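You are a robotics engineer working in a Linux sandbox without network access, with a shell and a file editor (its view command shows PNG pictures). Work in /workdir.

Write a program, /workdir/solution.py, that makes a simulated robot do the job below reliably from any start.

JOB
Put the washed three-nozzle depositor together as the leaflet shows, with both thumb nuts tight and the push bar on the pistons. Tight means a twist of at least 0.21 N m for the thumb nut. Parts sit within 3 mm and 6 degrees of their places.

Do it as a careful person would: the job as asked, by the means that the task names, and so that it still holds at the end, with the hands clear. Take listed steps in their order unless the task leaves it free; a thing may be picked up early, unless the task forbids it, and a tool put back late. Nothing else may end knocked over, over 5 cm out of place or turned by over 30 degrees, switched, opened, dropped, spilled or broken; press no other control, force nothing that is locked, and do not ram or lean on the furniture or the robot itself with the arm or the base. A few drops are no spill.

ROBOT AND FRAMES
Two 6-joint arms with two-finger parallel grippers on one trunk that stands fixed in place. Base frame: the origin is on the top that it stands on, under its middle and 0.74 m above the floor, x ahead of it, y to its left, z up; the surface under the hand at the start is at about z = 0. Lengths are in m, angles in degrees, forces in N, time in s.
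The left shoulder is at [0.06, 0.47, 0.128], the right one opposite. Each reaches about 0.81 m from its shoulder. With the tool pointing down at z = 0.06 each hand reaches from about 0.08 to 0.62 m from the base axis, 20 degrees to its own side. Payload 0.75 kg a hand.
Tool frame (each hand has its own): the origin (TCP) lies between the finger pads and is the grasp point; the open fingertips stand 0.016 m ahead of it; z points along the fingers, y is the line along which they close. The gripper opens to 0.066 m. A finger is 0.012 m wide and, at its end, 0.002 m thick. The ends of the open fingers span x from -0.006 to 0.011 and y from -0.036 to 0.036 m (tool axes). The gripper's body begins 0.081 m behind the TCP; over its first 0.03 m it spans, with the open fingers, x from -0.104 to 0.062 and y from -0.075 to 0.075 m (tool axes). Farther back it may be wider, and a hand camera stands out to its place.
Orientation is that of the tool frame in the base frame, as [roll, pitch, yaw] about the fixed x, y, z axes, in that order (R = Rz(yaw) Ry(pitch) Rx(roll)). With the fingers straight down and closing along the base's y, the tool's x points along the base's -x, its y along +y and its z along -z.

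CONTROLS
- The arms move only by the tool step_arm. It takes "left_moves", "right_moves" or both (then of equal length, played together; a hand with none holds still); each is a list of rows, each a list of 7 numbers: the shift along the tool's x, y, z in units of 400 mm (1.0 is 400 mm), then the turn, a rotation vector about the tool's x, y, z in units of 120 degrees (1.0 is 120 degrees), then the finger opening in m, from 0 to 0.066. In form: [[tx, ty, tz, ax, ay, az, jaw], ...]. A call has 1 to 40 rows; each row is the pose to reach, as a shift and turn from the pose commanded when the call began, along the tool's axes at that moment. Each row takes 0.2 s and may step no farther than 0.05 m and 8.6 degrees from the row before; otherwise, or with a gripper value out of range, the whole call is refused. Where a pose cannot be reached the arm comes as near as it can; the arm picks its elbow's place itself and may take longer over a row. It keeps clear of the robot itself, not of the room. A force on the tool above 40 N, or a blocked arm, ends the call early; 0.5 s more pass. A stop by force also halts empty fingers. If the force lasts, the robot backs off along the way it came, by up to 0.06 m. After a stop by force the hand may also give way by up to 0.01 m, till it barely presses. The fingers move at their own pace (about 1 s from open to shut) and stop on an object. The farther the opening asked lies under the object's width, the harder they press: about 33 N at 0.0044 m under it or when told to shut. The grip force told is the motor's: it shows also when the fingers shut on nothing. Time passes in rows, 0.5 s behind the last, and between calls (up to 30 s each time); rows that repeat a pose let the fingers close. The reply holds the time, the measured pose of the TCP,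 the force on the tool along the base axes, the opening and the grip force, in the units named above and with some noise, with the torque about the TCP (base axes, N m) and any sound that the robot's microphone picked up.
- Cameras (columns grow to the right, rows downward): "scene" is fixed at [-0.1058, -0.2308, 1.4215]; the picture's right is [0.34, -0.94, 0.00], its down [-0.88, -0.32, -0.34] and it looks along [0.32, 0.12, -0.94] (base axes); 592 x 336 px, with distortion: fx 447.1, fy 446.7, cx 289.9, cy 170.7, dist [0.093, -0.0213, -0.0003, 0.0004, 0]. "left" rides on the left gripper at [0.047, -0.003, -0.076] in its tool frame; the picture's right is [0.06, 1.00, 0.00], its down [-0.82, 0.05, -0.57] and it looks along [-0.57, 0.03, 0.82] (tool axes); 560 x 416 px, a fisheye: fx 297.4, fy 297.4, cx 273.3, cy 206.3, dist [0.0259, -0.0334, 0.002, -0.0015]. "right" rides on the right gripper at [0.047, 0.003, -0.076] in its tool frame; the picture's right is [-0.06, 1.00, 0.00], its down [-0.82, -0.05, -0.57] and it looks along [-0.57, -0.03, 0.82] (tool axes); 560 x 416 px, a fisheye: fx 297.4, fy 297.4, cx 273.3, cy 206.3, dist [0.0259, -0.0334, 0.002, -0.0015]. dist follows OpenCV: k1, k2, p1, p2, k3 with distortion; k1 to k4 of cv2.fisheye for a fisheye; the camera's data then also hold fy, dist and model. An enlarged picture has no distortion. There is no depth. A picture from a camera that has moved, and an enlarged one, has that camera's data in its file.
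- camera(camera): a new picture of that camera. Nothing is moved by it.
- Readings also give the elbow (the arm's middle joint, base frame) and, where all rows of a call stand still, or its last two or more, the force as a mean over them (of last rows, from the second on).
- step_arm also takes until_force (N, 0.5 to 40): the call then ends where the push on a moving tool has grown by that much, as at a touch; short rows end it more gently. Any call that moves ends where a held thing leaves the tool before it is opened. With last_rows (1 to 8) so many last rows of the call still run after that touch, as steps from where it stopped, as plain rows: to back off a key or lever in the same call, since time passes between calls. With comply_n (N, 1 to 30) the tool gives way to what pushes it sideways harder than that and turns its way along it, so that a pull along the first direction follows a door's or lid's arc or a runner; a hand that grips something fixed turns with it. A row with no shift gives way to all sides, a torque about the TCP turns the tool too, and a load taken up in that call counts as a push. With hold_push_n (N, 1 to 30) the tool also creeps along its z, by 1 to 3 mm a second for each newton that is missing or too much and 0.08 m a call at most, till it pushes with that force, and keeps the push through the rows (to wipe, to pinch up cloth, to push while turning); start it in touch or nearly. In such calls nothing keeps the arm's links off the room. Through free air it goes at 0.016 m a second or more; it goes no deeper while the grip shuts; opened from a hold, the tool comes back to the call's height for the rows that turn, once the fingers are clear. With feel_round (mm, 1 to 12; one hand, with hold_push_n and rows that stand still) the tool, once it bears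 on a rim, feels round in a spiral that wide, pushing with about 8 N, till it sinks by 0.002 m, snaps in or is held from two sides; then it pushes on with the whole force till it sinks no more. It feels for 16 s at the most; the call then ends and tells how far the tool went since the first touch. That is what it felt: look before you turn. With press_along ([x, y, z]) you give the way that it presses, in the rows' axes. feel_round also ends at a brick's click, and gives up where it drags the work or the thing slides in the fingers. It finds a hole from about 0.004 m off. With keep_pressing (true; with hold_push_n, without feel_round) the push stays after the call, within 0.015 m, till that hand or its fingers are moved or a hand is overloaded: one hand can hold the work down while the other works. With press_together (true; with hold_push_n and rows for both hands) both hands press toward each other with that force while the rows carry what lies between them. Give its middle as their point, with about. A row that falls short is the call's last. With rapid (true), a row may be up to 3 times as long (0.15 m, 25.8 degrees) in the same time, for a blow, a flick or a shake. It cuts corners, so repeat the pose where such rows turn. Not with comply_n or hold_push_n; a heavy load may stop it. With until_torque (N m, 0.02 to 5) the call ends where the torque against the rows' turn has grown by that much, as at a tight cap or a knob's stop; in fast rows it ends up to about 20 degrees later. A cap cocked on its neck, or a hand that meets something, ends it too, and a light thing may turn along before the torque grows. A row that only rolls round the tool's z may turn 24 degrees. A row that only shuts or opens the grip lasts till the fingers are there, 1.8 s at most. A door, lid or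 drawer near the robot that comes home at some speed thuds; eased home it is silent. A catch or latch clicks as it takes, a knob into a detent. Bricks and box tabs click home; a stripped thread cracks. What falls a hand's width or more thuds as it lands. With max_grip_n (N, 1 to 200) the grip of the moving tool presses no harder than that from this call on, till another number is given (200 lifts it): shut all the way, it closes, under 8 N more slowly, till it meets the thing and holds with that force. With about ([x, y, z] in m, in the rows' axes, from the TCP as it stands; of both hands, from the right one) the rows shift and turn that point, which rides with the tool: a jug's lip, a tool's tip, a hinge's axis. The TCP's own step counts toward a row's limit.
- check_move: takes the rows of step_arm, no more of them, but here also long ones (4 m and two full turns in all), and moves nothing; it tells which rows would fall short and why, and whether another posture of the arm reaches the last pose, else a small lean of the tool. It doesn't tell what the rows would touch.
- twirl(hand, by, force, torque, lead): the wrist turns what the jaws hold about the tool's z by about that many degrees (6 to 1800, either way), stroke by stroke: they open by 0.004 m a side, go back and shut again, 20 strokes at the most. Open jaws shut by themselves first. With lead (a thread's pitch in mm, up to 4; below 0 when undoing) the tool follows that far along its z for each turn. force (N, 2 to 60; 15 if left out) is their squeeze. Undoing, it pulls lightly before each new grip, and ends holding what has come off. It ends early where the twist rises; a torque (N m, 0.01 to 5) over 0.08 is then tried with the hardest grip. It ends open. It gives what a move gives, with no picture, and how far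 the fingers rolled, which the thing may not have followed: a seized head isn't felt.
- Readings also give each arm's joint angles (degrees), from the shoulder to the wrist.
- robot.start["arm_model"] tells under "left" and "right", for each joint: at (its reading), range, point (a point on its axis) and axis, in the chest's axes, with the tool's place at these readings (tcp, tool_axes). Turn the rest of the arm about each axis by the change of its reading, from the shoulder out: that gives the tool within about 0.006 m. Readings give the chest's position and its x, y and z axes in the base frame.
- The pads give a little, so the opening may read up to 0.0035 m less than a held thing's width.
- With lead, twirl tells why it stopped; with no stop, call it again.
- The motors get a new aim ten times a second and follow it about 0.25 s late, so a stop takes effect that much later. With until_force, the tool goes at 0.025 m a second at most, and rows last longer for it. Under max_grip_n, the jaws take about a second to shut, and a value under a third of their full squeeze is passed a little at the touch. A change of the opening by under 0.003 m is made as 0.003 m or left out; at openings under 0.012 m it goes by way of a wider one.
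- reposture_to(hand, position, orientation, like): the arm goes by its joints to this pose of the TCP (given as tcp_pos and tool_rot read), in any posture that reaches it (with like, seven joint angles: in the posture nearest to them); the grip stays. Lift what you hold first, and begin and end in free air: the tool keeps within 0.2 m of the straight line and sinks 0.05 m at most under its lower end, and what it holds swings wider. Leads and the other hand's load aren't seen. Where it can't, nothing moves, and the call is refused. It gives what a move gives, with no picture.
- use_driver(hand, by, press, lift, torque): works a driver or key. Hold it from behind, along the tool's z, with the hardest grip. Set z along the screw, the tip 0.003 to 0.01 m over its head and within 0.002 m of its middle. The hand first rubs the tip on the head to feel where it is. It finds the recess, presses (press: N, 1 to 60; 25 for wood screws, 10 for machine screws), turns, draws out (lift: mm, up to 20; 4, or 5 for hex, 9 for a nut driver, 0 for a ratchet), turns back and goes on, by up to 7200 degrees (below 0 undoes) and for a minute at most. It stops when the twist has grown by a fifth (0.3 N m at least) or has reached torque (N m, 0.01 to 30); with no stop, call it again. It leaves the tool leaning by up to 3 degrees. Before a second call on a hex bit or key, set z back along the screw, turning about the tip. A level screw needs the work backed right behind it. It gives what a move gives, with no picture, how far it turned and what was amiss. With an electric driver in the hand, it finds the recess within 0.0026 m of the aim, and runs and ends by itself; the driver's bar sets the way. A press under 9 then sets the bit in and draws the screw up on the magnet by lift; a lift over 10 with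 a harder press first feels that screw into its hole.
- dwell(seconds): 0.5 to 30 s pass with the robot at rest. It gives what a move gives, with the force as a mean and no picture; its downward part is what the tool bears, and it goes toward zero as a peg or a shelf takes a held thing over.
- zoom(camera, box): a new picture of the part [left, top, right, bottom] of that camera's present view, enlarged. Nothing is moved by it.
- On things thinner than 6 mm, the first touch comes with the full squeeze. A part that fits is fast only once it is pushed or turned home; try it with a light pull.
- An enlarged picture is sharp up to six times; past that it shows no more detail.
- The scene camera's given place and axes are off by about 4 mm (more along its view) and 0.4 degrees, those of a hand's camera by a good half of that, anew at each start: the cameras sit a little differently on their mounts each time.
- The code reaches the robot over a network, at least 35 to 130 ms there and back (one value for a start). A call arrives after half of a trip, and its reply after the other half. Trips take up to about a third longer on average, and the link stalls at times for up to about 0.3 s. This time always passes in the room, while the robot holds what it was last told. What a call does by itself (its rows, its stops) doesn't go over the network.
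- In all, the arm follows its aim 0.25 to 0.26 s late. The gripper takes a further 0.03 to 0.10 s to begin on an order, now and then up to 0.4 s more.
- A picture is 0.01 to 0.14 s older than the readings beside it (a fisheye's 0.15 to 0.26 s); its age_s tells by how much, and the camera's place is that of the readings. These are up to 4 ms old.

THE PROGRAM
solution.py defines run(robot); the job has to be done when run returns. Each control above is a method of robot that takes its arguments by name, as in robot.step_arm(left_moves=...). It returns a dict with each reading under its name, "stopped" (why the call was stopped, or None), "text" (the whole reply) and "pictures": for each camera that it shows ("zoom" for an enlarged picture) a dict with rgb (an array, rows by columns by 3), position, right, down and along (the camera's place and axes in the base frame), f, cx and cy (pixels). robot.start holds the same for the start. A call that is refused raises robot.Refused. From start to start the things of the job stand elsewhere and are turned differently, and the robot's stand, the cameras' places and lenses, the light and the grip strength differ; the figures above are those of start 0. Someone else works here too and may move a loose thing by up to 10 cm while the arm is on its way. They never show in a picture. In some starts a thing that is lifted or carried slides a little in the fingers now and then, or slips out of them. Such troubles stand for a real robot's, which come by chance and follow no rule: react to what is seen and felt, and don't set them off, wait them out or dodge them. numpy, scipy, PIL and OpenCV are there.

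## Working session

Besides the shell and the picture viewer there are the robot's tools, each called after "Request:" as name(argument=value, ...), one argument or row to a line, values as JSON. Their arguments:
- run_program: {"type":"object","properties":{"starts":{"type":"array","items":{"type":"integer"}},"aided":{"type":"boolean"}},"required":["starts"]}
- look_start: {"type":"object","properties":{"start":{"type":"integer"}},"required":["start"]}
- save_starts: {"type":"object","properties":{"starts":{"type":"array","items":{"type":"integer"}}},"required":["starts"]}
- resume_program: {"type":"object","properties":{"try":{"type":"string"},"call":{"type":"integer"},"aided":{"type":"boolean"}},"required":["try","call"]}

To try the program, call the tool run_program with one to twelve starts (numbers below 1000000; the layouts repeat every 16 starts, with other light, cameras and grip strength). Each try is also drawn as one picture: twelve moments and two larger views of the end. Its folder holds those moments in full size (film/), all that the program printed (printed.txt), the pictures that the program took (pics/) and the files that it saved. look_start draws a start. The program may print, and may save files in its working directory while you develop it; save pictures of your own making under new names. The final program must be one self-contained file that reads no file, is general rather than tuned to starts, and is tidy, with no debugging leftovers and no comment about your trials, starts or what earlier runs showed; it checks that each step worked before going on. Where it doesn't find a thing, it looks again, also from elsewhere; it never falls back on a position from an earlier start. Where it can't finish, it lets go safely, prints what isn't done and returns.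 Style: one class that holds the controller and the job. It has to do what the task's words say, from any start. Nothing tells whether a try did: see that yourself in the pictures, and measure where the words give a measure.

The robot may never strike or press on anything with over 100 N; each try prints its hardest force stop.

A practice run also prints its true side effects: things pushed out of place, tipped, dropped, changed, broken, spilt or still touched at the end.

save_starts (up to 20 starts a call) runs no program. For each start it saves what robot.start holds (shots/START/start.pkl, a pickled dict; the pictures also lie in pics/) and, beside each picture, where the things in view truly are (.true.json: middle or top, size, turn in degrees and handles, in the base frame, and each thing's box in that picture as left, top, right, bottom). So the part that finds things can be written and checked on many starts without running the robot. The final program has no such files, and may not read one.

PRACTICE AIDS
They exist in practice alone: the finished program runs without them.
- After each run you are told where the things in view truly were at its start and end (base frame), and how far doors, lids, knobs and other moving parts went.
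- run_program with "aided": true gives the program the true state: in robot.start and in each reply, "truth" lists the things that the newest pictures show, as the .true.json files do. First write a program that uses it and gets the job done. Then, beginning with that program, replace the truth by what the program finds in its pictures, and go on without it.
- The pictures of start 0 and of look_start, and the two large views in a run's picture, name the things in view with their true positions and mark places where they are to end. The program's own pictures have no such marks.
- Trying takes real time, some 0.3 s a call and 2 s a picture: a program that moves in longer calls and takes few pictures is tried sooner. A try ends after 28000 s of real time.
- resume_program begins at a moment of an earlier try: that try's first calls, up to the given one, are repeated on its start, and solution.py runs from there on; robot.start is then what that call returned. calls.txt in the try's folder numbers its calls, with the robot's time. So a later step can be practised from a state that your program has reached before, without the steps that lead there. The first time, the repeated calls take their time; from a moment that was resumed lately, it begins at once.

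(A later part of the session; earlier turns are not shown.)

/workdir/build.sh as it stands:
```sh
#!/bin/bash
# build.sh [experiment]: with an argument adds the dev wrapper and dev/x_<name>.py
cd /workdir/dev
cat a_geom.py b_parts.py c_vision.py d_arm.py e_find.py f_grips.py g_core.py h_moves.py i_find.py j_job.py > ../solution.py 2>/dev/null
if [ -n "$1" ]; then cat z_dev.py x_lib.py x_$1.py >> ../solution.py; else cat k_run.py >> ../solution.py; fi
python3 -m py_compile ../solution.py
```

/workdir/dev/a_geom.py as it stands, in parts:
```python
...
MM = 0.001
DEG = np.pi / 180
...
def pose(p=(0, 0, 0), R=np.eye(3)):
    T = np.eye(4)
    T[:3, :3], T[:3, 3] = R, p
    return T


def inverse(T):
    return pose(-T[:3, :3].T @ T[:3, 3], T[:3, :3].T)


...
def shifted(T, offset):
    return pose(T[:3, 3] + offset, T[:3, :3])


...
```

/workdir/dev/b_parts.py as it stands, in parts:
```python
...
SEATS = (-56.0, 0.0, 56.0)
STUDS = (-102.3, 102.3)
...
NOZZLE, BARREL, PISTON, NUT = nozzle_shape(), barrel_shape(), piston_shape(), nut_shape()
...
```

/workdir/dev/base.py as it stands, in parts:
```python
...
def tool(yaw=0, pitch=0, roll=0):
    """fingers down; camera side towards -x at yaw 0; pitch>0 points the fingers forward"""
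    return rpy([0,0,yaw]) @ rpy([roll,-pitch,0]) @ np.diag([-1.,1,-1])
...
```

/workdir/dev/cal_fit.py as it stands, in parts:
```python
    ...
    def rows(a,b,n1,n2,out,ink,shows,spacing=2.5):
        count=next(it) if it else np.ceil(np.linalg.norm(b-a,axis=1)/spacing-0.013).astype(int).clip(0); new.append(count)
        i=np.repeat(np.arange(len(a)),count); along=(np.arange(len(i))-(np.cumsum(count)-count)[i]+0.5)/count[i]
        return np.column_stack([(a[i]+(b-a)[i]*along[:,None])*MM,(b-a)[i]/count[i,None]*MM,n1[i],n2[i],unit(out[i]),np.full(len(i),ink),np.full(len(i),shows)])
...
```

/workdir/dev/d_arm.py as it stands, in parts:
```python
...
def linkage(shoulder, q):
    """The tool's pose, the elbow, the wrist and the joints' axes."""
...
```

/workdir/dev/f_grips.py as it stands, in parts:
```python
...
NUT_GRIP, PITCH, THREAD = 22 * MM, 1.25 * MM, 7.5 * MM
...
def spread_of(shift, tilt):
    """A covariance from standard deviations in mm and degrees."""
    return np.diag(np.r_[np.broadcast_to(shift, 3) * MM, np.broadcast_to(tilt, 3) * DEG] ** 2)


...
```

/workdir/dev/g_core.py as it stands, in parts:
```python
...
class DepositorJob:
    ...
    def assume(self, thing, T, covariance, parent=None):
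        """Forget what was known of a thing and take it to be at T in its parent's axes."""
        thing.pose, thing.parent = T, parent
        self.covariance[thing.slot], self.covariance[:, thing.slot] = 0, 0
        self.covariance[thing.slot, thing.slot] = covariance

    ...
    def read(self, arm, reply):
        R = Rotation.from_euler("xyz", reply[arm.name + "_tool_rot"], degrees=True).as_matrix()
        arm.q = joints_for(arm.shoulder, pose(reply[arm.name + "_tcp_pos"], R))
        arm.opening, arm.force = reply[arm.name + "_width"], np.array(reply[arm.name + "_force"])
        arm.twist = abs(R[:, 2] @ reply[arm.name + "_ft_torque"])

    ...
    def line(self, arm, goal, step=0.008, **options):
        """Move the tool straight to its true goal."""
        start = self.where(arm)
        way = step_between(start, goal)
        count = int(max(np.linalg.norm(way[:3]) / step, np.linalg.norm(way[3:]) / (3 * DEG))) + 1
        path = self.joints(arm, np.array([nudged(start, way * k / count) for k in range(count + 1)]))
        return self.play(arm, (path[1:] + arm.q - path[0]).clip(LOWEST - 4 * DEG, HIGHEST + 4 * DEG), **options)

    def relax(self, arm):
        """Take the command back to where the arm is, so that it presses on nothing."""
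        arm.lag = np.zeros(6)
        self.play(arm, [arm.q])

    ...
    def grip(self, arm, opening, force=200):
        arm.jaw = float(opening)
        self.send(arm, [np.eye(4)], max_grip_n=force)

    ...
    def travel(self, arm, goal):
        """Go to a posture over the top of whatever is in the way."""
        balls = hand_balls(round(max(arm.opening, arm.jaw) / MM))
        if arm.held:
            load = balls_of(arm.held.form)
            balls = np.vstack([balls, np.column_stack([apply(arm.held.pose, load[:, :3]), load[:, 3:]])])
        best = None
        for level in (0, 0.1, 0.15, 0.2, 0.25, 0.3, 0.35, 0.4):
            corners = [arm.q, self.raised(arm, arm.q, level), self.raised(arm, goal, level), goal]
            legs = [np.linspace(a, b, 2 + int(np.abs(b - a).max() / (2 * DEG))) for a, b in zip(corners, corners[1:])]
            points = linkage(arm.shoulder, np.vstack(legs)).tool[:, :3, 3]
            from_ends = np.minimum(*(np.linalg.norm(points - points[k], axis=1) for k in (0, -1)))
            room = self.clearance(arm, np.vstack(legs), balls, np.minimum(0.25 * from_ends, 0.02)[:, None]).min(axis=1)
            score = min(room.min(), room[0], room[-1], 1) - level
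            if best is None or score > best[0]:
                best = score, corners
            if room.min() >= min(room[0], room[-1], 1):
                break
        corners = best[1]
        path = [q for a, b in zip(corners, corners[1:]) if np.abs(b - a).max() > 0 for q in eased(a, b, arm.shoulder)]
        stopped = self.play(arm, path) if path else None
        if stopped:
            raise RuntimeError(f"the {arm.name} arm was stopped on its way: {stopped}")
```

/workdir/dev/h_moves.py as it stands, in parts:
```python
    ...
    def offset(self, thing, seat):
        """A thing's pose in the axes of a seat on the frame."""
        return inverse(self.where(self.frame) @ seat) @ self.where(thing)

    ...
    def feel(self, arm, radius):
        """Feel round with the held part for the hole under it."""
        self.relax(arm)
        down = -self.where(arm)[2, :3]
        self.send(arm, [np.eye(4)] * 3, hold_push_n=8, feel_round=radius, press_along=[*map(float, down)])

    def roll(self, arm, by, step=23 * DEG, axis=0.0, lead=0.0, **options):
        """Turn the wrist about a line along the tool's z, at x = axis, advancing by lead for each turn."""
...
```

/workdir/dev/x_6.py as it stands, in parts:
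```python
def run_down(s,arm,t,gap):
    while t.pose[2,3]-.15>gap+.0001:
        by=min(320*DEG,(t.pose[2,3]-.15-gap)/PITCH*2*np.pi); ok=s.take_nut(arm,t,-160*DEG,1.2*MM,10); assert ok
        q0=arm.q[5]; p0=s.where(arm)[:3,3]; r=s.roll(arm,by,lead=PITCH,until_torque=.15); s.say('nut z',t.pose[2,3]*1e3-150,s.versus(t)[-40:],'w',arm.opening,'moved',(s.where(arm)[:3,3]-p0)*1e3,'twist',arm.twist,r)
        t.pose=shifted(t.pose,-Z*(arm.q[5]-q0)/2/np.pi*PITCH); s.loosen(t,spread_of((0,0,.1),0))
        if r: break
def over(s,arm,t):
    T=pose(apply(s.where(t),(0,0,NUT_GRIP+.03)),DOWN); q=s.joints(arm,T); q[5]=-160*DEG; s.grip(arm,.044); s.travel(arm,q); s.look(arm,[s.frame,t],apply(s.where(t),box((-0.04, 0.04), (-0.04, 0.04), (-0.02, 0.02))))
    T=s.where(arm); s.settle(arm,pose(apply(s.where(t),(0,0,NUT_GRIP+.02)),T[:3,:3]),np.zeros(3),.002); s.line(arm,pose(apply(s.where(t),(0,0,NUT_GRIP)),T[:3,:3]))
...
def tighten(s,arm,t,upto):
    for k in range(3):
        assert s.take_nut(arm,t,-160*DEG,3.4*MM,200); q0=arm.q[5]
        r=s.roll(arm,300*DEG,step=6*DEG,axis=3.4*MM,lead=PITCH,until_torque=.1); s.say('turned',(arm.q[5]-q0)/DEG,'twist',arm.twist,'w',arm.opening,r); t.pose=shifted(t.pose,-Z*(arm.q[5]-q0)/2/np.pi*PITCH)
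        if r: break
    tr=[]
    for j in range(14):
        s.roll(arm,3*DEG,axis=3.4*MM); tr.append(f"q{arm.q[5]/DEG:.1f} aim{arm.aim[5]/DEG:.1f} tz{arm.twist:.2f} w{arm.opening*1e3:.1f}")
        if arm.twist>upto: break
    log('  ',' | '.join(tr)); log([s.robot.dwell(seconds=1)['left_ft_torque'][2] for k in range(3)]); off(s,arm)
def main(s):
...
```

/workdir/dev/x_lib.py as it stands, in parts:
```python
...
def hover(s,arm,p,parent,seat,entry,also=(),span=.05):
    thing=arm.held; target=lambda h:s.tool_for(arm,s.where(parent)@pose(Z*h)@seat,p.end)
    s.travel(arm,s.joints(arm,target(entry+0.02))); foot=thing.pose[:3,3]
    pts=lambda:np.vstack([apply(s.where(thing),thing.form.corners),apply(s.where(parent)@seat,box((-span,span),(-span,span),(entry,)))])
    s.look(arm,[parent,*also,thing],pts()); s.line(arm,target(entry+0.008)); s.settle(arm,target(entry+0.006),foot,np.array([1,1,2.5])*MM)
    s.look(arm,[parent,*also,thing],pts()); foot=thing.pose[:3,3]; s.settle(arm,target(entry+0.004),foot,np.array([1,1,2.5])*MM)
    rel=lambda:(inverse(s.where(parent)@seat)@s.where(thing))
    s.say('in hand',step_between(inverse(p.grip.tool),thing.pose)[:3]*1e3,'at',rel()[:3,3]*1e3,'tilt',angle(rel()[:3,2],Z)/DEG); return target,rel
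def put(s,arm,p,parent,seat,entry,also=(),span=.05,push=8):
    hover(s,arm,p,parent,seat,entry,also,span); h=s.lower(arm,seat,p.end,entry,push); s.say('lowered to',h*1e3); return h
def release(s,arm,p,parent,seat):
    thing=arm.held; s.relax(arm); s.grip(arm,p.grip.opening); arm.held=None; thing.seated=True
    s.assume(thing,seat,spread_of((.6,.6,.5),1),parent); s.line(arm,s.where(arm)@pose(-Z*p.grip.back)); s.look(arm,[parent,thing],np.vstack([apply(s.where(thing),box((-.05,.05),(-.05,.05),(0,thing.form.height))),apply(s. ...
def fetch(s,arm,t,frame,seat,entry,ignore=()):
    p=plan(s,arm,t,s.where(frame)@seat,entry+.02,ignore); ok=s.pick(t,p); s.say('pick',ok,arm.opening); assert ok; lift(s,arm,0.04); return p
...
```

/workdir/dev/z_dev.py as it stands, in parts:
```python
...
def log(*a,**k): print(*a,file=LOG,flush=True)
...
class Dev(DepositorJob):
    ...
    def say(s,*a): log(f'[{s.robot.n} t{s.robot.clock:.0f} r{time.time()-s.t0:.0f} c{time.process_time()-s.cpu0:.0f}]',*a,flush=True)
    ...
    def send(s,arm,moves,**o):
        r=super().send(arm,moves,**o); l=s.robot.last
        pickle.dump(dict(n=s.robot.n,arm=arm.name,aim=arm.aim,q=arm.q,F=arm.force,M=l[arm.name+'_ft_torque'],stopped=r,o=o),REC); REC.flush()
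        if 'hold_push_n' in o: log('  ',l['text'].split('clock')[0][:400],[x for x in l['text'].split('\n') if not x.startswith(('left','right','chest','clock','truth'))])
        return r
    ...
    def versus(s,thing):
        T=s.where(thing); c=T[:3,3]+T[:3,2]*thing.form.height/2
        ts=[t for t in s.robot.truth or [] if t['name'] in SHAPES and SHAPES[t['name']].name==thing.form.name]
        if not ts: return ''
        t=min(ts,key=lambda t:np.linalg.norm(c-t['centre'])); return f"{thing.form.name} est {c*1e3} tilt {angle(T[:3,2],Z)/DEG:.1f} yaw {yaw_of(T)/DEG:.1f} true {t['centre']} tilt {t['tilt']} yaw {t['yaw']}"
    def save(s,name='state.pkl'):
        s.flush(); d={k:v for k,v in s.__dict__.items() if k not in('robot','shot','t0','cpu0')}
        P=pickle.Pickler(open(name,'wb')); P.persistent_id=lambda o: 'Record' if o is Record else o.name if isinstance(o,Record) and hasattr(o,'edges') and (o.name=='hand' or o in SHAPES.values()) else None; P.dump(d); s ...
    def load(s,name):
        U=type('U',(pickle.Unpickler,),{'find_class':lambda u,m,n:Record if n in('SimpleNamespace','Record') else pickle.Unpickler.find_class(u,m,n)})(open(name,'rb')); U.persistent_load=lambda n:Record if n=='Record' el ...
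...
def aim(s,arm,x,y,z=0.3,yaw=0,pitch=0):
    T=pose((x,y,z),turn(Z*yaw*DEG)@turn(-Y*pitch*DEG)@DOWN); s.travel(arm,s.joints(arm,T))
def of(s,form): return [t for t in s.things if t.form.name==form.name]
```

```bash
cd /workdir && grep -v '^  view' runs/022_start2/log.txt
```

```text
joint 4 1
   [ 0.   -0.17  0.34  0.   -0.17  0.  ] [ 1.7  1.4 29.7] [  3.1 -12.9  -0.7]
   [ 0.   -0.17  0.34  0.   -0.17  0.  ] [ 1.7  1.4 29.7] [  1.9 -12.4  -0.5]
   [-0.03 -1.49  3.11  0.   -1.62 -0.02] [ 1.8  0.9 28.8] [  5.5 -26.    6. ]
   [-0.03 -2.36  4.76  0.01 -2.5  -0.01] [ 1.5  0.6 29. ] [  4.7 -26.3   6.5]
   [-0.03 -2.05  4.19  0.01 -2.14 -0.02] [ 1.5  0.5 28.9] [  5.  -27.8   6.3]
   [-0.01 -2.89  2.71 -0.14 -1.03 -0.06] [ 0.4 -1.9 43.6] [-2.7 11.5 -4.9]
   [-0.01 -2.89  2.71 -0.14 -1.03 -0.06] [ 0.4 -1.9 43.6] [-1.8 10.5 -6.4]
   [-0.02 -2.37  4.97 -0.14 -2.11 -0.06] [ 0.9 -1.3 28.1] [ 0.8 -5.9 -4.3]
   [-0.02 -2.95  5.92 -0.13 -2.58 -0.06] [ 0.6 -1.7 29. ] [  5.3 -28.6   8.6]
joint 4 -1
   [ 0.   -0.15  0.34  0.   -0.18  0.  ] [ 0.5 -1.8 28.8] [  5.8 -29.9   7.5]
   [ 0.01 -0.07 -2.17 -0.04  1.13 -0.02] [ 0.4 -2.2 39.8] [-2.5 12.4 -8.5]
   [ 0.01 -0.39 -1.57 -0.03  0.76 -0.01] [ 0.4 -2.2 39.9] [-2.6 12.8 -8.8]
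   [ 0.01 -0.39 -1.57 -0.03  0.76 -0.01] [ 0.4 -2.2 39.9] [ 1.3 -0.3 -0.3]
   [ 0.01 -0.39 -1.57 -0.03  0.76 -0.01] [ 0.4 -2.2 39.9] [ 0.3 -1.3 -1.1]
   [ 0.01 -0.39 -1.57 -0.03  0.76 -0.01] [ 0.4 -2.2 39.9] [-0.8 -1.6 -0.3]
   [ 0.01 -0.05 -1.58 -0.02  0.33 -0.01] [ 1.5 -0.4 36.8] [  3.5 -18.9   5.5]
   [ 0.   -0.09 -0.19  0.04 -0.31  0.02] [ 1.2 -0.4 30.7] [  5.4 -25.4   7.8]
   [-0.04 -0.25 -0.04  0.05 -0.51 -0.01] [ 1.7 -0.3 31.3] [-1.   3.9 -7.9]
joint 3 1
   [-0.   -0.08  0.07  0.01 -0.09 -0.  ] [ 1.8 -0.2 31.7] [-0.6  4.9 -7.6]
   [ 0.05  0.23 -0.02  0.09  0.    0.08] [ 1.2  0.4 29.4] [  6.  -30.1   8.9]
   [ 0.06  0.33 -0.22  0.2   0.1   0.04] [ 0.8  0.7 29.4] [  5.5 -29.7   8.4]
   [ 0.06  0.17  0.23  0.2  -0.19  0.04] [ 0.9  0.8 28.7] [  5.3 -30.3   8.2]
   [ 0.06  0.17  0.23  0.2  -0.19  0.04] [ 0.9  0.8 28.7] [  6.  -29.9   8.6]
   [ 0.04 -0.18 -0.17  0.24 -0.04  0.14] [ 0.8  0.7 33.8] [-2.3  7.  -7.9]
   [ 0.04 -0.03 -0.54  0.24  0.19  0.13] [ 0.8  0.6 34.2] [-1.1  7.5 -8.5]
   [ 0.04 -0.03 -0.54  0.24  0.19  0.13] [ 0.8  0.6 34.2] [-1.9  7.8 -9.3]
   [ 0.02  0.1  -0.79  0.46  0.32 -0.01] [ 0.3  1.  34.2] [ 2.  -9.6  0.5]
joint 3 -1
   [ 0.01 -0.04  0.05 -0.   -0.01  0.01] [ 0.2  1.  34.3] [  1.5 -10.5   1.7]
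   [ 0.01 -0.04  0.05  0.   -0.01 -0.09] [ 0.2  1.  34.3] [-1.   7.7 -8. ]
   [ 0.01 -0.04  0.05  0.   -0.01 -0.09] [ 0.2  1.  34.3] [-1.9  8.1 -8.8]
   [ 0.02 -0.25  0.07  0.02 -0.12 -0.08] [ 0.2  1.2 36.1] [-1.9 10.2 -9. ]
   [ 0.02 -0.17 -0.13  0.02 -0.   -0.08] [ 0.2  1.2 36.3] [-1.7 10.6 -8.2]
   [ 0.02 -0.17 -0.13  0.02 -0.   -0.08] [ 0.2  1.2 36.3] [-1.4 10.7 -9. ]
   [ 0.01 -0.27 -1.03 -0.28  0.48  0.2 ] [ 0.9  0.2 41.5] [  2.2 -10.7   5. ]
   [ 0.01 -0.14 -1.18 -0.28  0.6   0.2 ] [ 0.9  0.2 41.1] [  2.4 -15.2   6.8]
   [ 0.   -0.31 -0.18 -0.3   0.08  0.19] [ 1.1  0.2 37.9] [  3.6 -17.7   7.7]
joint 0 1
   [ 0.   -0.04  0.1   0.   -0.06  0.  ] [ 1.1  0.2 37.8] [  3.4 -19.    7.2]
   [ 0.   -0.04  0.1   0.   -0.06  0.  ] [ 1.1  0.2 37.8] [  3.3 -17.8   7.6]
   [-0.01  0.1   0.13 -0.01 -0.12 -0.01] [ 1.3  0.5 36.4] [  3.7 -20.7   8.5]
   [-0.01  0.1   0.13 -0.01 -0.12 -0.01] [ 1.3  0.5 36.4] [  5.  -19.7   8.1]
   [ 0.1   0.18  0.97 -0.15 -0.56  0.05] [ 1.   0.9 31.6] [  4.3 -25.8   7.5]
   [ 0.13  0.33  0.95 -0.15 -0.59 -0.13] [ 1.   1.3 30.3] [  3.6 -27.1   8.9]
   [ 0.13  0.33  0.95 -0.15 -0.59 -0.13] [ 1.   1.3 30.3] [  4.9 -27.1   8.4]
   [ 0.27  0.52  0.5  -0.15 -0.33 -0.09] [-0.1  2.  30.7] [  4.8 -22.9   6.4]
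   [ 0.27  0.52  0.5  -0.15 -0.33 -0.09] [-0.1  2.  30.7] [  3.8 -24.7   7.4]
joint 0 -1
   [0. 0. 0. 0. 0. 0.] [-0.1  2.  30.7] [  4.3 -24.    7. ]
   [ 0.02 -0.03  0.16 -0.01 -0.03  0.01] [-0.3  1.9 30.2] [  4.8 -27.9   8.1]
   [ 0.01 -0.28  0.72 -0.01 -0.34  0.01] [-0.3  1.8 29.8] [-0.6  4.9 -7.6]
   [ 0.01 -0.28  0.72 -0.01 -0.34  0.01] [-0.3  1.8 29.8] [-0.7  5.1 -7. ]
   [ 0.02 -0.22  0.82 -0.01 -0.4  -0.08] [-0.3  1.9 28.9] [  5.9 -28.8   8.7]
   [ 0.02 -0.14  0.65 -0.01 -0.32 -0.09] [-0.3  1.9 28.9] [  5.5 -30.7   9.1]
   [ 0.02 -0.26  0.9  -0.01 -0.45 -0.08] [-0.3  1.9 28.8] [ 0.9 -6.9 -1.3]
   [ 0.01 -0.24  0.84 -0.01 -0.41  0.01] [-0.3  1.8 28.9] [  2.2 -10.9  -0.8]
   [ 0.01 -0.24  0.84 -0.01 -0.41  0.01] [-0.3  1.8 28.9] [  1.4 -10.2  -0.7]
joint 1 1
   [-0.    0.01  0.28  0.   -0.29  0.  ] [ 0.1  2.3 27.4] [  6.9 -29.8   7.3]
   [-0.01 -0.22  0.76  0.01 -0.63  0.  ] [ 0.2  2.5 27.3] [  6.8 -30.4   9.4]
   [-0.02 -0.36  1.22  0.   -0.86 -0.02] [ 0.2  2.2 26.3] [  6.3 -32.3   8.8]
   [-0.13 -1.06 -1.62  0.11  0.98  0.1 ] [-0.6 -0.4 46.3] [-3.6 23.  -8.6]
   [-0.24 -0.54 -1.62  0.07  0.96  0.08] [ 0.7 -0.4 41.6] [  1.6 -10.3   6.1]
   [-0.27 -0.51 -0.67  0.05  0.38  0.05] [ 1.3 -0.  36.7] [  1.  -14.3   7.2]
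   [-0.27 -0.58 -0.49  0.05  0.27  0.05] [ 1.3 -0.  36.5] [  3.1 -15.6   7.5]
joint 1 -1
   [ 0.01  0.05 -0.25  0.01  0.09  0.01] [ 1.3  0.1 37.2] [  5.3 -26.4   6.8]
   [-0.   -0.44 -0.78 -0.06  0.42 -0.03] [ 1.1 -0.8 44.3] [-2.6 10.1 -8.8]
   [ 0.   -0.3  -0.54 -0.08  0.34 -0.03] [ 1.2 -0.7 41.9] [-0.3  0.9 -4.8]
   [ 0.   -0.3  -0.54 -0.08  0.34 -0.03] [ 1.2 -0.7 41.9] [-0.5  0.7 -5.4]
   [ 0.02 -0.35 -2.44 -0.02  1.38  0.  ] [ 0.4 -1.3 51.3] [  2.4 -10.3   5.5]
   [-0.   -0.14 -3.3  -0.    1.74 -0.01] [ 0.7 -1.2 53.5] [ 0.9 -4.5  1.7]
   [ 0.01 -0.34 -2.77 -0.01  1.51  0.  ] [ 0.5 -1.3 52.8] [-1.6  4.5 -3.3]
dwell [ 0.01 -0.34 -2.77 -0.01  1.51  0.  ] [ 0.5 -1.3 52.8] [-0.7  4.4 -3.6]
dwell [ 0.01 -0.34 -2.77 -0.01  1.51  0.  ] [ 0.5 -1.3 52.8] [ 0.   4.8 -3.7]
dwell [ 0.01 -0.34 -2.77 -0.01  1.51  0.  ] [ 0.5 -1.3 52.8] [-0.4  4.2 -3.1]
roll [ 0.03 -0.03 -0.78 -0.    0.29 39.22] [ 1.1  0.5 40.6] [  6.2 -27.6   8.5]
roll [ 0.02 -0.92 -1.6   0.09  1.01 79.92] [-0.3 -1.4 52.5] [-3.5 14.3 -8.9]
roll [  0.    -0.93  -2.1    0.15   1.17 119.67] [-0.2 -1.  55.1] [ 1.8 -8.4  3.7]
```

```bash
cd /workdir && cat > dev/x_8.py <<'E'
def jog(s,arm,dq,rows=1):
    tools=linkage(arm.shoulder,arm.aim+np.outer(np.arange(rows+1)/rows,dq)).tool; return s.send(arm,inverse(tools[0])@tools[1:])
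def main(s):
    s.load('/workdir/runs/021_start2/hover.pkl'); L=s.left; t=L.held
    s.line(L,shifted(s.where(L),Z*.04)); 
    def series(name,f,n):
        log(name); q0=L.q.copy(); T0=linkage(L.shoulder,q0).tool; w0=linkage(L.shoulder,q0).wrist
        for k in range(n): f(); l=linkage(L.shoulder,L.q); log('  ',(L.q-q0)/DEG,'tcp',(l.tool[:3,3]-T0[:3,3])*1e3,'wrist',(l.wrist-w0)*1e3,L.force)
    for where in (0,1):
        if where: aim(s,L,.16,.08,.25)
        log(L.q/DEG)
        series('still',lambda:s.send(L,[np.eye(4)]),6)
        series('still x5',lambda:s.send(L,[np.eye(4)]*5),4)
        series('tiny',lambda:s.send(L,[pose(Z*1e-5)]),6)
        series('down .5',lambda:s.send(L,[pose(Z*5e-4)]),12)
    series('wrist',lambda:jog(s,L,np.eye(6)[4]*.1*DEG),10)
    series('roll',lambda:s.roll(L,20*DEG),5)
    log(s.robot.last['text'][:1500])
E
./build.sh 8
```

```text
(no output)
```

Request:
resume_program(
  try="021_start2",
  call=408,
  aided=true,
)

```text
start 2: the program ran to its end; ended at 583 s after 73 calls; force stops 0; side effects: dep nut is still touched; picture: runs/023_start2/film.png
truly, at the start (base frame, m): depositor frame middle [0.253, 0.025, 0.086], turned -76.0 degrees; depositor nozzle middle [0.328, 0.362, 0.04], turned -90.0 degrees; depositor barrel middle [0.502, 0.367, 0.019], turned -91.0 degrees; depositor piston middle [0.439, -0.135, 0.074], turned -77.0 degrees; depositor nozzle middle [0.328, 0.3, 0.04], turned -90.0 degrees; depositor barrel middle [0.442, 0.292, 0.048], turned 24.0 degrees; depositor piston middle [0.383, -0.466, 0.011], turned -8.0 degrees; depositor nozzle middle [0.328, 0.238, 0.04], turned -90.0 degrees; depositor barrel middle [0.268, 0.202, 0.048], turned 59.0 degrees; depositor piston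 middle [0.439, -0.363, 0.074], turned -164.0 degrees; clamp plate middle [0.268, -0.25, 0.024], turned -90.0 degrees; push bar middle [0.344, -0.25, 0.027], turned -90.0 degrees; thumb nut middle [0.219, 0.334, 0.01], turned 109.0 degrees; thumb nut middle [0.449, 0.217, 0.017], turned -92.0 degrees; piston drainer middle [0.34, -0.25, 0.01], turned -90.0 degrees; depositor leaflet middle [0.611, 0.051, 0.133], turned -89.0 degrees
truly, at the end (base frame, m): depositor frame middle [0.24, 0.028, 0.086], turned -136.0 degrees; depositor nozzle middle [0.28, 0.067, 0.054], turned -150.0 degrees; depositor barrel middle [0.28, 0.067, 0.102], turned 47.0 degrees; depositor piston middle [0.439, -0.135, 0.074], turned -77.0 degrees; depositor nozzle middle [0.24, 0.028, 0.054], turned -135.0 degrees; depositor barrel middle [0.241, 0.028, 0.102], turned -38.0 degrees; depositor piston middle [0.383, -0.466, 0.011], turned -8.0 degrees; depositor nozzle middle [0.2, -0.01, 0.054], turned -45.0 degrees; depositor barrel middle [0.2, -0.011, 0.102], turned -23.0 degrees; depositor piston middle [0.439, -0.363, 0.074], turned -164.0 degrees; clamp plate middle [0.24, 0.028, 0.146], turned -137.0 degrees; push bar middle [0.344, -0.25, 0.027], turned -90.0 degrees; thumb nut middle [0.314, 0.099, 0.159], turned -59.0 degrees; thumb nut middle [0.161, 0.084, 0.221], turned -167.0 degrees; barrel drainer middle [0.34, 0.301, 0.024], turned -90.0 degrees; piston drainer middle [0.34, -0.25, 0.01], turned -90.0 degrees
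```

```bash
cd /workdir && grep -v '^  view' runs/023_start2/log.txt | cut -c1-200
```

```text
[-78.69  52.47  11.31   0.33 124.74  -2.67]
still
   [-0.01 -0.    0.   -0.    0.   -0.01] tcp [-0.1  -0.02  0.01] wrist [-0.1  -0.02  0.01] [-1.  -1.8 -7.2]
   [-0.01 -0.    0.   -0.    0.   -0.01] tcp [-0.1  -0.02  0.01] wrist [-0.1  -0.02  0.01] [ 0.2 -1.9 -6. ]
   [-0.01 -0.    0.   -0.    0.   -0.01] tcp [-0.1  -0.02  0.01] wrist [-0.1  -0.02  0.01] [-0.2 -1.8 -6.7]
   [-0.01 -0.    0.   -0.    0.   -0.01] tcp [-0.1  -0.02  0.01] wrist [-0.1  -0.02  0.01] [-0.6 -1.9 -7.3]
   [-0.01 -0.    0.   -0.    0.   -0.01] tcp [-0.1  -0.02  0.01] wrist [-0.1  -0.02  0.01] [-0.9 -0.6 -7.5]
   [-0.01 -0.    0.   -0.    0.   -0.01] tcp [-0.1  -0.02  0.01] wrist [-0.1  -0.02  0.01] [-0.3 -2.4 -7.1]
still x5
   [0. 0. 0. 0. 0. 0.] tcp [0. 0. 0.] wrist [0. 0. 0.] [-0.9 -2.1 -7.4]
   [0. 0. 0. 0. 0. 0.] tcp [0. 0. 0.] wrist [0. 0. 0.] [-0.6 -1.5 -5.8]
   [0. 0. 0. 0. 0. 0.] tcp [0. 0. 0.] wrist [0. 0. 0.] [ 0.8 -1.1 -6.7]
   [0. 0. 0. 0. 0. 0.] tcp [0. 0. 0.] wrist [0. 0. 0.] [-0.1 -0.9 -7.5]
tiny
   [0. 0. 0. 0. 0. 0.] tcp [0. 0. 0.] wrist [0. 0. 0.] [-0.7 -1.2 -7.2]
   [0. 0. 0. 0. 0. 0.] tcp [0. 0. 0.] wrist [0. 0. 0.] [ 0.6 -1.3 -6.3]
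   [0. 0. 0. 0. 0. 0.] tcp [0. 0. 0.] wrist [0. 0. 0.] [-0.5 -2.1 -6.3]
   [0. 0. 0. 0. 0. 0.] tcp [0. 0. 0.] wrist [0. 0. 0.] [ 0.1 -1.4 -6.8]
   [0. 0. 0. 0. 0. 0.] tcp [0. 0. 0.] wrist [0. 0. 0.] [ 0.4 -2.3 -7.1]
   [0. 0. 0. 0. 0. 0.] tcp [0. 0. 0.] wrist [0. 0. 0.] [-0.9 -2.4 -7. ]
down .5
   [0. 0. 0. 0. 0. 0.] tcp [0. 0. 0.] wrist [0. 0. 0.] [ 1.1 -1.7 -6.8]
   [ 0.04 -0.    0.   -0.11 -0.   -0.03] tcp [ 0.   -0.01  0.01] wrist [0.34 0.07 0.01] [-0.1 -1.2 -6.6]
   [ 0.04 -0.    0.   -0.11 -0.   -0.03] tcp [ 0.   -0.01  0.01] wrist [0.34 0.07 0.01] [-0.9 -0.8 -6.8]
   [ 0.02 -1.89  4.02 -0.02 -1.93 -0.  ] tcp [ 0.    0.58 -0.99] wrist [ 0.17 -0.09 -1.09] [  2.3 -11.8  -0.6]
   [ 0.02 -0.84  1.93 -0.02 -0.79  0.01] tcp [ 0.    0.58 -0.99] wrist [ 0.26 -0.42 -1.15] [  2.3 -12.1  -1. ]
   [ 0.02 -1.73  4.6  -0.05 -1.77  0.09] tcp [-0.3   1.68 -4.79] wrist [ 0.58 -2.01 -5.39] [  2.9 -16.6   0.4]
   [ 0.02 -3.    7.23 -0.06 -3.03  0.08] tcp [-0.5   2.48 -5.39] wrist [ 0.46 -1.54 -6.05] [  4.1 -21.3   3.8]
   [ 0.02 -3.18  7.62 -0.06 -3.23  0.08] tcp [-0.5   2.58 -5.49] wrist [ 0.46 -1.44 -6.15] [-0.4  1.2 -6.9]
   [ 0.02 -2.8   7.2  -0.06 -3.1   0.08] tcp [-0.4   1.98 -7.09] wrist [ 0.64 -2.37 -7.81] [  4.5 -23.4   5.1]
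   [ 0.02 -3.22  8.01 -0.06 -3.59  0.08] tcp [-0.4   1.98 -7.09] wrist [ 0.56 -2.04 -7.75] [  4.5 -22.8   3.6]
   [ 0.02 -3.22  8.01 -0.06 -3.59  0.08] tcp [-0.4   1.98 -7.09] wrist [ 0.56 -2.04 -7.75] [ 2.3 -8.9 -1.8]
   [ 0.02 -3.49  8.83 -0.06 -4.14  0.08] tcp [-0.3   1.68 -8.49] wrist [ 0.66 -2.34 -9.15] [  3.8 -24.4   4.1]
[-76.33   9.21  74.57  -0.62  94.92 -76.69]
still
   [ 0.01 -0.12  0.07  0.08 -0.07 -0.08] tcp [0.3 0.3 0.5] wrist [-0.06  0.65  0.49] [  3.8 -18.9   7.6]
   [ 0.01 -0.12  0.07  0.08 -0.07 -0.08] tcp [0.3 0.3 0.5] wrist [-0.06  0.65  0.49] [  5.  -19.3   8.1]
   [ 0.01 -0.12  0.07  0.08 -0.07 -0.08] tcp [0.3 0.3 0.5] wrist [-0.06  0.65  0.49] [  5.2 -19.1   7.9]
   [ 0.01 -0.12  0.07  0.08 -0.07 -0.08] tcp [0.3 0.3 0.5] wrist [-0.06  0.65  0.49] [  4.5 -19.    8.1]
   [ 0.01 -0.12  0.07  0.08 -0.07 -0.08] tcp [0.3 0.3 0.5] wrist [-0.06  0.65  0.49] [  3.7 -18.2   7.1]
   [ 0.01 -0.12  0.07  0.08 -0.07 -0.08] tcp [0.3 0.3 0.5] wrist [-0.06  0.65  0.49] [  4.5 -18.9   7.7]
still x5
   [0. 0. 0. 0. 0. 0.] tcp [0. 0. 0.] wrist [0. 0. 0.] [  4.2 -18.3   8. ]
   [0. 0. 0. 0. 0. 0.] tcp [0. 0. 0.] wrist [0. 0. 0.] [  4.3 -19.6   6.8]
   [0. 0. 0. 0. 0. 0.] tcp [0. 0. 0.] wrist [0. 0. 0.] [  4.8 -18.3   8.8]
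   [0. 0. 0. 0. 0. 0.] tcp [0. 0. 0.] wrist [0. 0. 0.] [  4.1 -18.9   6.8]
tiny
   [0. 0. 0. 0. 0. 0.] tcp [0. 0. 0.] wrist [0. 0. 0.] [  4.7 -19.4   7. ]
   [0. 0. 0. 0. 0. 0.] tcp [0. 0. 0.] wrist [0. 0. 0.] [  3.2 -18.5   8.3]
   [0. 0. 0. 0. 0. 0.] tcp [0. 0. 0.] wrist [0. 0. 0.] [  3.7 -18.3   7.9]
   [0. 0. 0. 0. 0. 0.] tcp [0. 0. 0.] wrist [0. 0. 0.] [  4.3 -18.4   7.8]
   [0. 0. 0. 0. 0. 0.] tcp [0. 0. 0.] wrist [0. 0. 0.] [  4.9 -19.5   6.8]
   [0. 0. 0. 0. 0. 0.] tcp [0. 0. 0.] wrist [0. 0. 0.] [  5.4 -18.4   7.2]
down .5
   [ 0.   -0.13  0.29 -0.02 -0.26 -0.1 ] tcp [-0.1  0.2 -0.6] wrist [-0.11  0.55 -0.61] [  5.2 -19.    7.8]
   [-0.03 -0.18  0.47 -0.02 -0.39 -0.13] tcp [-0.4  0.3 -1.2] wrist [-0.41  0.65 -1.21] [  4.1 -18.4   8.2]
   [-0.03 -0.2   0.52 -0.02 -0.42 -0.13] tcp [-0.4  0.4 -1.3] wrist [-0.41  0.75 -1.31] [  5.2 -18.1   7.8]
   [-0.03 -0.14  0.44 -0.02 -0.4  -0.13] tcp [-0.3  0.1 -1.3] wrist [-0.31  0.45 -1.31] [  3.8 -15.9   6.8]
   [-0.03 -0.18  0.84  0.   -0.66 -0.12] tcp [-0.3  0.5 -3.1] wrist [-0.31  0.5  -3.1 ] [  4.7 -18.8   7.8]
   [-0.03 -0.18  0.84  0.   -0.66 -0.12] tcp [-0.3  0.5 -3.1] wrist [-0.31  0.5  -3.1 ] [  3.6 -18.9   7.2]
   [-0.01 -0.19  0.87 -0.02 -0.78 -0.11] tcp [-0.2  0.2 -3.2] wrist [-0.21  0.55 -3.21] [  5.  -18.6   7.3]
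   [-0.03 -0.27  1.36  0.   -1.09 -0.12] tcp [-0.4  0.7 -5.2] wrist [-0.41  0.7  -5.2 ] [  5.3 -18.    7.7]
   [-0.03 -0.27  1.38  0.   -1.11 -0.12] tcp [-0.4  0.7 -5.3] wrist [-0.41  0.7  -5.3 ] [  3.6 -15.9   4.8]
   [-0.03 -0.27  1.38  0.   -1.11 -0.12] tcp [-0.4  0.7 -5.3] wrist [-0.41  0.7  -5.3 ] [  3.1 -15.7   4.5]
   [-0.05 -0.28  1.46  0.   -1.18 -0.14] tcp [-0.5  0.7 -5.6] wrist [-0.51  0.7  -5.6 ] [  3.2 -18.6   7.6]
   [-0.04 -0.24  1.44  0.   -1.2  -0.13] tcp [-0.4  0.5 -5.8] wrist [-0.41  0.5  -5.8 ] [  4.6 -18.5   7.2]
wrist
   [0. 0. 0. 0. 0. 0.] tcp [0. 0. 0.] wrist [0. 0. 0.] [  4.8 -18.    7.9]
   [0. 0. 0. 0. 0. 0.] tcp [0. 0. 0.] wrist [0. 0. 0.] [  4.8 -18.7   7.1]
   [ 0.01 -0.09  0.29  0.02 -0.1   0.02] tcp [ 0.   0.7 -0.9] wrist [ 0.    0.35 -0.89] [ 2.1 -8.1 -1.5]
   [-0.   -0.09  0.29  0.02 -0.11  0.  ] tcp [-0.1  0.7 -0.9] wrist [-0.1   0.35 -0.89] [  4.  -14.6   2.7]
   [-0.   -0.09  0.29  0.02 -0.11  0.  ] tcp [-0.1  0.7 -0.9] wrist [-0.1   0.35 -0.89] [  2.9 -14.9   3.4]
   [-0.   -0.09  0.29  0.02 -0.11  0.  ] tcp [-0.1  0.7 -0.9] wrist [-0.1   0.35 -0.89] [  3.8 -15.7   3.7]
   [ 0.01 -0.24  0.39  0.04  0.45  0.01] tcp [-0.6  3.2 -0.4] wrist [-0.23  1.11 -0.36] [ 0.4 -3.7 -4.6]
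   [ 0.05 -0.27  0.43 -0.06  0.47  0.04] tcp [-0.7  3.4 -0.4] wrist [ 0.02  1.31 -0.36] [ 0.7 -3.7 -4.8]
   [ 0.05 -0.27  0.43 -0.06  0.47  0.04] tcp [-0.7  3.4 -0.4] wrist [ 0.02  1.31 -0.36] [ 0.4 -2.8 -5.1]
   [ 0.05 -0.27  0.43 -0.06  0.47  0.04] tcp [-0.7  3.4 -0.4] wrist [ 0.02  1.31 -0.36] [ 0.5 -3.1 -5.3]
roll
   [-0.05  0.08 -0.11  0.05  0.33 18.96] tcp [-0.3  0.6  0. ] wrist [-0.23 -0.46  0.01] [ 2.2 -4.7 -1.7]
   [-0.05  0.07 -0.1   0.1   0.3  38.87] tcp [-0.1  0.6  0. ] wrist [-0.22 -0.42  0.01] [  2.6 -10.    2.7]
   [-0.05  0.12 -0.17  0.15  0.26 58.76] tcp [0.1 0.2 0. ] wrist [-0.22 -0.67  0.01] [ 2.5 -8.3  1.5]
   [-0.06  0.09 -0.13  0.17  0.24 79.36] tcp [0.1 0.3 0. ] wrist [-0.3  -0.53  0.01] [ 2.3 -5.2 -1.1]
   [-0.04  0.05 -0.07  0.24  0.2  99.28] tcp [0.4 0.5 0. ] wrist [-0.25 -0.29  0.01] [ 2.4 -7.3 -1.7]
clock: 582.6
left_tcp_pos: [0.1544, 0.0759, 0.2413]
left_tool_rot: [-179.9, 0.7, 81.2]
left_force: [2.4, -7.3, -1.7]
left_ft_torque: [-0.18, -0.04, 0.03]
left_width: 0.0264
left_grip_force: 33.6
left_joint angles: [76.4, 8.7, 0.0, 76.4, 0.4, 94.3, -22.5]
left_elbow: [0.085, 0.369, 0.416]
right_tcp_pos: [0.251, -0.4494, 0.2956]
right_tool_rot: [176.9, 2.1, 178.2]
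right_force: [2.3, 2.2, 2.7]
right_ft_torque: [-0.11, 0.2, -0.04]
right_width: 0.066
right_grip_force: 0.1
right_joint angles: [3.1, -31.4, 0.0, 106.0, 3.0, 103.1, 5.6]
right_elbow: [-0.0451, -0.476, 0.4152]
left joints allow a turn about the tool's z of: [150.0, -190.0]
chest position: [0.0, 0.0001, 0.128]
chest axes: [[1.0, 0.0, 0.0], [0.0, 1.0, 0.0], [0.0, 0.0, 1.0]]
```

```bash
cd /workdir
python3 - <<'E'
s=open('dev/h_moves.py').read()
s=s.replace("        self.relax(arm)\n        down =","        down =")
open('dev/h_moves.py','w').write(s)
s=open('dev/g_core.py').read()
s=s.replace("""            raise RuntimeError(f"the {arm.name} arm was stopped on its way: {stopped}")
""","""            raise RuntimeError(f"the {arm.name} arm was stopped on its way: {stopped}")
        arm.aim = arm.q + arm.lag
""")
open('dev/g_core.py','w').write(s)
s=open('dev/x_6.py').read()
i=s.index('def main(s):')
s=s[:i]+'''def main(s):
    s.load('/workdir/runs/021_start2/hover.pkl'); L=s.left; t=L.held; p=s.plan; frame=s.frame; A=[n for n in of(s,NUT) if n is not t][0]; seat=pose((STUDS[1]*MM,0,0.150))
    for k in range(4):
        s.line(L,shifted(s.where(L),Z*.012)); h=put(s,L,p,frame,seat,0.021,span=.03,push=4)
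        if h>.012: s.feel(L,3); s.say('felt',s.offset(t,seat)[:3,3]*1e3)
        if s.offset(t,seat)[2,3]<.012: break
    assert s.offset(t,seat)[2,3]<.012
    s.grip(L,.046); L.held=None; s.line(L,s.where(L)@pose(-Z*.025)); s.assume(t,seat@pose(Z*THREAD),spread_of((.2,.2,.4),.3),frame); s.save('on.pkl')
    R=s.right; s.line(L,shifted(s.where(L),Z*.01)); aim(s,L,.25,.45); over(s,R,t); run_down(s,R,t,.0004); s.save('down.pkl')
    tighten(s,R,t,.2); s.say(s.versus(t))
    for n,arm in ((A,L),(t,R),(A,L)):
        aim(s,*((R,.25,-.45) if arm is L else (L,.25,.45))); over(s,arm,n); tighten(s,arm,n,.36); s.say(s.versus(n))
    aim(s,L,.25,.45); s.save()
'''
s=s.replace("['left_ft_torque']","[arm.name+'_ft_torque']")
open('dev/x_6.py','w').write(s)
E
./build.sh 6
```

```text
(no output)
```

Request:
resume_program(
  try="021_start2",
  call=408,
  aided=true,
)

```text
start 2: the program ran to its end; ended at 807 s after 218 calls; force stops 0; side effects: none; picture: runs/024_start2/film.png
truly, at the start (base frame, m): depositor frame middle [0.253, 0.025, 0.086], turned -76.0 degrees; depositor nozzle middle [0.328, 0.362, 0.04], turned -90.0 degrees; depositor barrel middle [0.502, 0.367, 0.019], turned -91.0 degrees; depositor piston middle [0.439, -0.135, 0.074], turned -77.0 degrees; depositor nozzle middle [0.328, 0.3, 0.04], turned -90.0 degrees; depositor barrel middle [0.442, 0.292, 0.048], turned 24.0 degrees; depositor piston middle [0.383, -0.466, 0.011], turned -8.0 degrees; depositor nozzle middle [0.328, 0.238, 0.04], turned -90.0 degrees; depositor barrel middle [0.268, 0.202, 0.048], turned 59.0 degrees; depositor piston middle [0.439, -0.363, 0.074], turned -164.0 degrees; clamp plate middle [0.268, -0.25, 0.024], turned -90.0 degrees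; push bar middle [0.344, -0.25, 0.027], turned -90.0 degrees; thumb nut middle [0.219, 0.334, 0.01], turned 109.0 degrees; thumb nut middle [0.449, 0.217, 0.017], turned -92.0 degrees; piston drainer middle [0.34, -0.25, 0.01], turned -90.0 degrees; depositor leaflet middle [0.611, 0.051, 0.133], turned -89.0 degrees
truly, at the end (base frame, m): depositor frame middle [0.239, 0.025, 0.086], turned -135.0 degrees; depositor nozzle middle [0.278, 0.065, 0.054], turned -148.0 degrees; depositor barrel middle [0.278, 0.065, 0.102], turned 48.0 degrees; depositor piston middle [0.439, -0.135, 0.074], turned -77.0 degrees; depositor nozzle middle [0.24, 0.025, 0.054], turned -134.0 degrees; depositor barrel middle [0.24, 0.025, 0.102], turned -37.0 degrees; depositor piston middle [0.383, -0.466, 0.011], turned -8.0 degrees; depositor nozzle middle [0.2, -0.014, 0.054], turned -44.0 degrees; depositor barrel middle [0.2, -0.015, 0.102], turned -22.0 degrees; depositor piston middle [0.439, -0.363, 0.074], turned -164.0 degrees; clamp plate middle [0.239, 0.025, 0.146], turned -135.0 degrees; push bar middle [0.344, -0.25, 0.027], turned -90.0 degrees; thumb nut middle [0.311, 0.097, 0.159], turned 80.0 degrees; thumb nut middle [0.167, -0.047, 0.158], turned 162.0 degrees; barrel drainer middle [0.34, 0.301, 0.024], turned -90.0 degrees; piston drainer middle [0.34, -0.25, 0.01], turned -90.0 degrees
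```

```bash
cd /workdir && grep -v '^  view' runs/024_start2/log.txt | cut -c1-700
```

```text
[8 t522 r9 c0] in hand [ 0.41 -0.03  1.43] at [-0.04 -0.82 25.67] tilt 0.04658277269584038
(0.5 0.4 24.1|4 -31 9) (0.4 -0.4 21.2|6 -31 11) (0.2 -0.6 21.2|4 -24 10) (0.0 -0.7 21.3|3 -28 13) (-0.5 -0.7 21.1|-4 16 2) [13 t526 r19 c0] lowered to 21.10173809815069
  [14] step_arm: the left tool went since the first touch: [-0.0016, 0.0021, -0.0141] | stopped in row 3 (left hand): it sank and bears again, or is held from two sides; the commanded pose is now the measured one
    ['the left tool went since the first touch: [-0.0016, 0.0021, -0.0141]', 'stopped in row 3 (left hand): it sank and bears again, or is held from two sides; the commanded pose is now the measured one']
[14 t534 r47 c0] felt [-0.27 -1.49  7.18]
[16 t537 r51 c0] saved on.pkl
[32 t564 r88 c1] nut z 7.1884349632200895 [0.166, -0.042, 0.166] tilt 0 yaw -143.0 w 0.0269 moved [ 0.95  0.33 -0.85] twist 0.046854954264956304 None
[44 t580 r112 c1] nut z 6.126132456061157 [0.166, -0.042, 0.165] tilt 0 yaw -103.0 w 0.0269 moved [ 0.96 -0.19 -0.59] twist 0.0032912574260080233 None
[57 t597 r142 c1] nut z 5.079680520131689  [0.166, -0.042, 0.164] tilt 0 yaw -59.0 w 0.0269 moved [ 1.55  0.47 -1.04] twist 0.05246066547845909 None
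[69 t612 r169 c2] nut z 4.080766839394471  [0.166, -0.042, 0.163] tilt 0 yaw -14.0 w 0.0269 moved [ 0.75  0.28 -0.86] twist 0.02865095420986901 None
[79 t626 r195 c2] nut z 3.0626601192209364 e [0.166, -0.042, 0.162] tilt 0 yaw 30.0 w 0.0269 moved [ 0.76  0.43 -0.74] twist 0.052772588302019356 None
[90 t640 r224 c2] nut z 1.9872408313111123 e [0.166, -0.042, 0.161] tilt 0 yaw 77.0 w 0.0269 moved [ 0.76  0.11 -0.2 ] twist 0.016820073140256814 None
[102 t654 r245 c2] nut z 0.9564497825315641  [0.166, -0.042, 0.159] tilt 0 yaw 121.0 w 0.0269 moved [ 0.64  3.33 -0.2 ] twist 0.010011303964429603 None
[102 t654 r245 c2] saved down.pkl
  [110] step_arm: stopped in row 4 (right hand): the torque grew by the amount asked; the commanded pose is now the measured one
[110 t672 r296 c3] turned 187.0114357740711 twist 0.19579783353341002 w 0.0264 stopped in row 4 (right hand): the torque grew by the amount asked; the commanded pose is now the measured one
   q28.0 aim30.0 tz0.27 w26.4
[0.16, 0.16, 0.18]
[117 t681 r317 c3] thumb nut est [165.23 -44.19 158.06] tilt 0.5 yaw -136.1 true [0.166, -0.042, 0.159] tilt 0 yaw -13.0
  [136] step_arm: stopped in row 29 (left hand): the torque grew by the amount asked; the commanded pose is now the measured one
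[136 t712 r374 c3] turned 154.823879604425 twist 0.18010020346089342 w 0.0264 stopped in row 29 (left hand): the torque grew by the amount asked; the commanded pose is now the measured one
   q-3.1 aim-1.8 tz0.15 w26.4 | q-0.5 aim1.2 tz0.16 w26.4 | q2.6 aim4.1 tz0.19 w26.4 | q5.5 aim7.1 tz0.20 w26.4 | q8.1 aim10.1 tz0.14 w26.4 | q11.3 aim13.1 tz0.19 w26.4 | q14.4 aim16.0 tz0.21 w26.4 | q17.4 aim19.0 tz0.24 w26.4 | q20.2 aim22.0 tz0.19 w26.4 | q23.0 aim25.0 tz0.18 w26.4 | q26.1 aim28.0 tz0.22 w26.4 | q29.0 aim30.9 tz0.21 w26.4 | q31.9 aim33.9 tz0.21 w26.4 | q35.1 aim36.9 tz0.22 w26.4
[0.14, 0.14, 0.1]
[156 t730 r438 c3] thumb nut est [310.58  96.79 160.34] tilt 0.4 yaw -135.0 true [0.311, 0.097, 0.159] tilt 0 yaw -58.0
  [171] step_arm: stopped in row 3 (right hand): the torque grew by the amount asked; the commanded pose is now the measured one
[171 t752 r460 c4] turned 9.387774095873525 twist 0.412862472954479 w 0.0264 stopped in row 3 (right hand): the torque grew by the amount asked; the commanded pose is now the measured one
   q-150.6 aim-147.4 tz0.38 w26.4
[0.37, 0.38, 0.36]
[178 t760 r484 c4] thumb nut est [165.59 -48.78 158.56] tilt 0.4 yaw -134.7 true [0.167, -0.047, 0.158] tilt 0 yaw 162.0
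  [197] step_arm: stopped in row 3 (left hand): the torque grew by the amount asked; the commanded pose is now the measured one
[197 t785 r510 c4] turned 3.7199256905449403 twist 0.20058917541520832 w 0.0282 stopped in row 3 (left hand): the torque grew by the amount asked; the commanded pose is now the measured one
   q-155.2 aim-153.3 tz0.21 w28.2 | q-152.2 aim-150.3 tz0.21 w28.2 | q-149.2 aim-147.3 tz0.26 w28.2 | q-146.0 aim-144.2 tz0.23 w28.1 | q-142.9 aim-141.2 tz0.18 w27.9 | q-139.9 aim-138.2 tz0.15 w27.5 | q-136.4 aim-135.2 tz0.03 w27.1 | q-133.6 aim-132.2 tz0.15 w26.6 | q-131.2 aim-129.2 tz0.28 w26.5 | q-128.3 aim-126.2 tz0.18 w26.5 | q-124.9 aim-123.1 tz0.22 w26.4 | q-122.2 aim-120.1 tz0.26 w26.4 | q-119.3 aim-117.1 tz0.26 w26.4 | q-116.0 aim-114.1 tz0.28 w26.4
[0.21, 0.16, 0.12]
[217 t803 r580 c4] thumb nut est [310.85  96.26 160.65] tilt 0.5 yaw -134.8 true [0.311, 0.097, 0.159] tilt 0 yaw 109.0
[218 t807 r583 c4] saved state.pkl
```

```bash
cd /workdir
python3 - <<'E'
s=open('dev/x_6.py').read()
i=s.index('def main(s):')
s=s[:i].replace('range(14)','range(30)')+'''def main(s):
    s.load('/workdir/runs/024_start2/state.pkl'); L,R=s.arms; frame=s.frame; A=min(of(s,NUT),key=lambda n:n.pose[0,3])
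    A.pose[2,3]=.150; over(s,L,A); tighten(s,L,A,.38); s.say(s.versus(A)); aim(s,L,.25,.45); s.save('tight.pkl')
    ps=sorted(of(s,PISTON),key=lambda t:-s.where(t)[1,3])
    for x,t in zip(SEATS,ps):
        seat=pose((x*MM,0,.076)); p=fetch(s,R,t,frame,seat,.074); put(s,R,p,frame,seat,.074,span=.04,push=12); release(s,R,p,frame,seat); s.save(f'piston{x:.0f}.pkl')
'''
open('dev/x_9.py','w').write(s)
E
./build.sh 9
```

```text
(no output)
```

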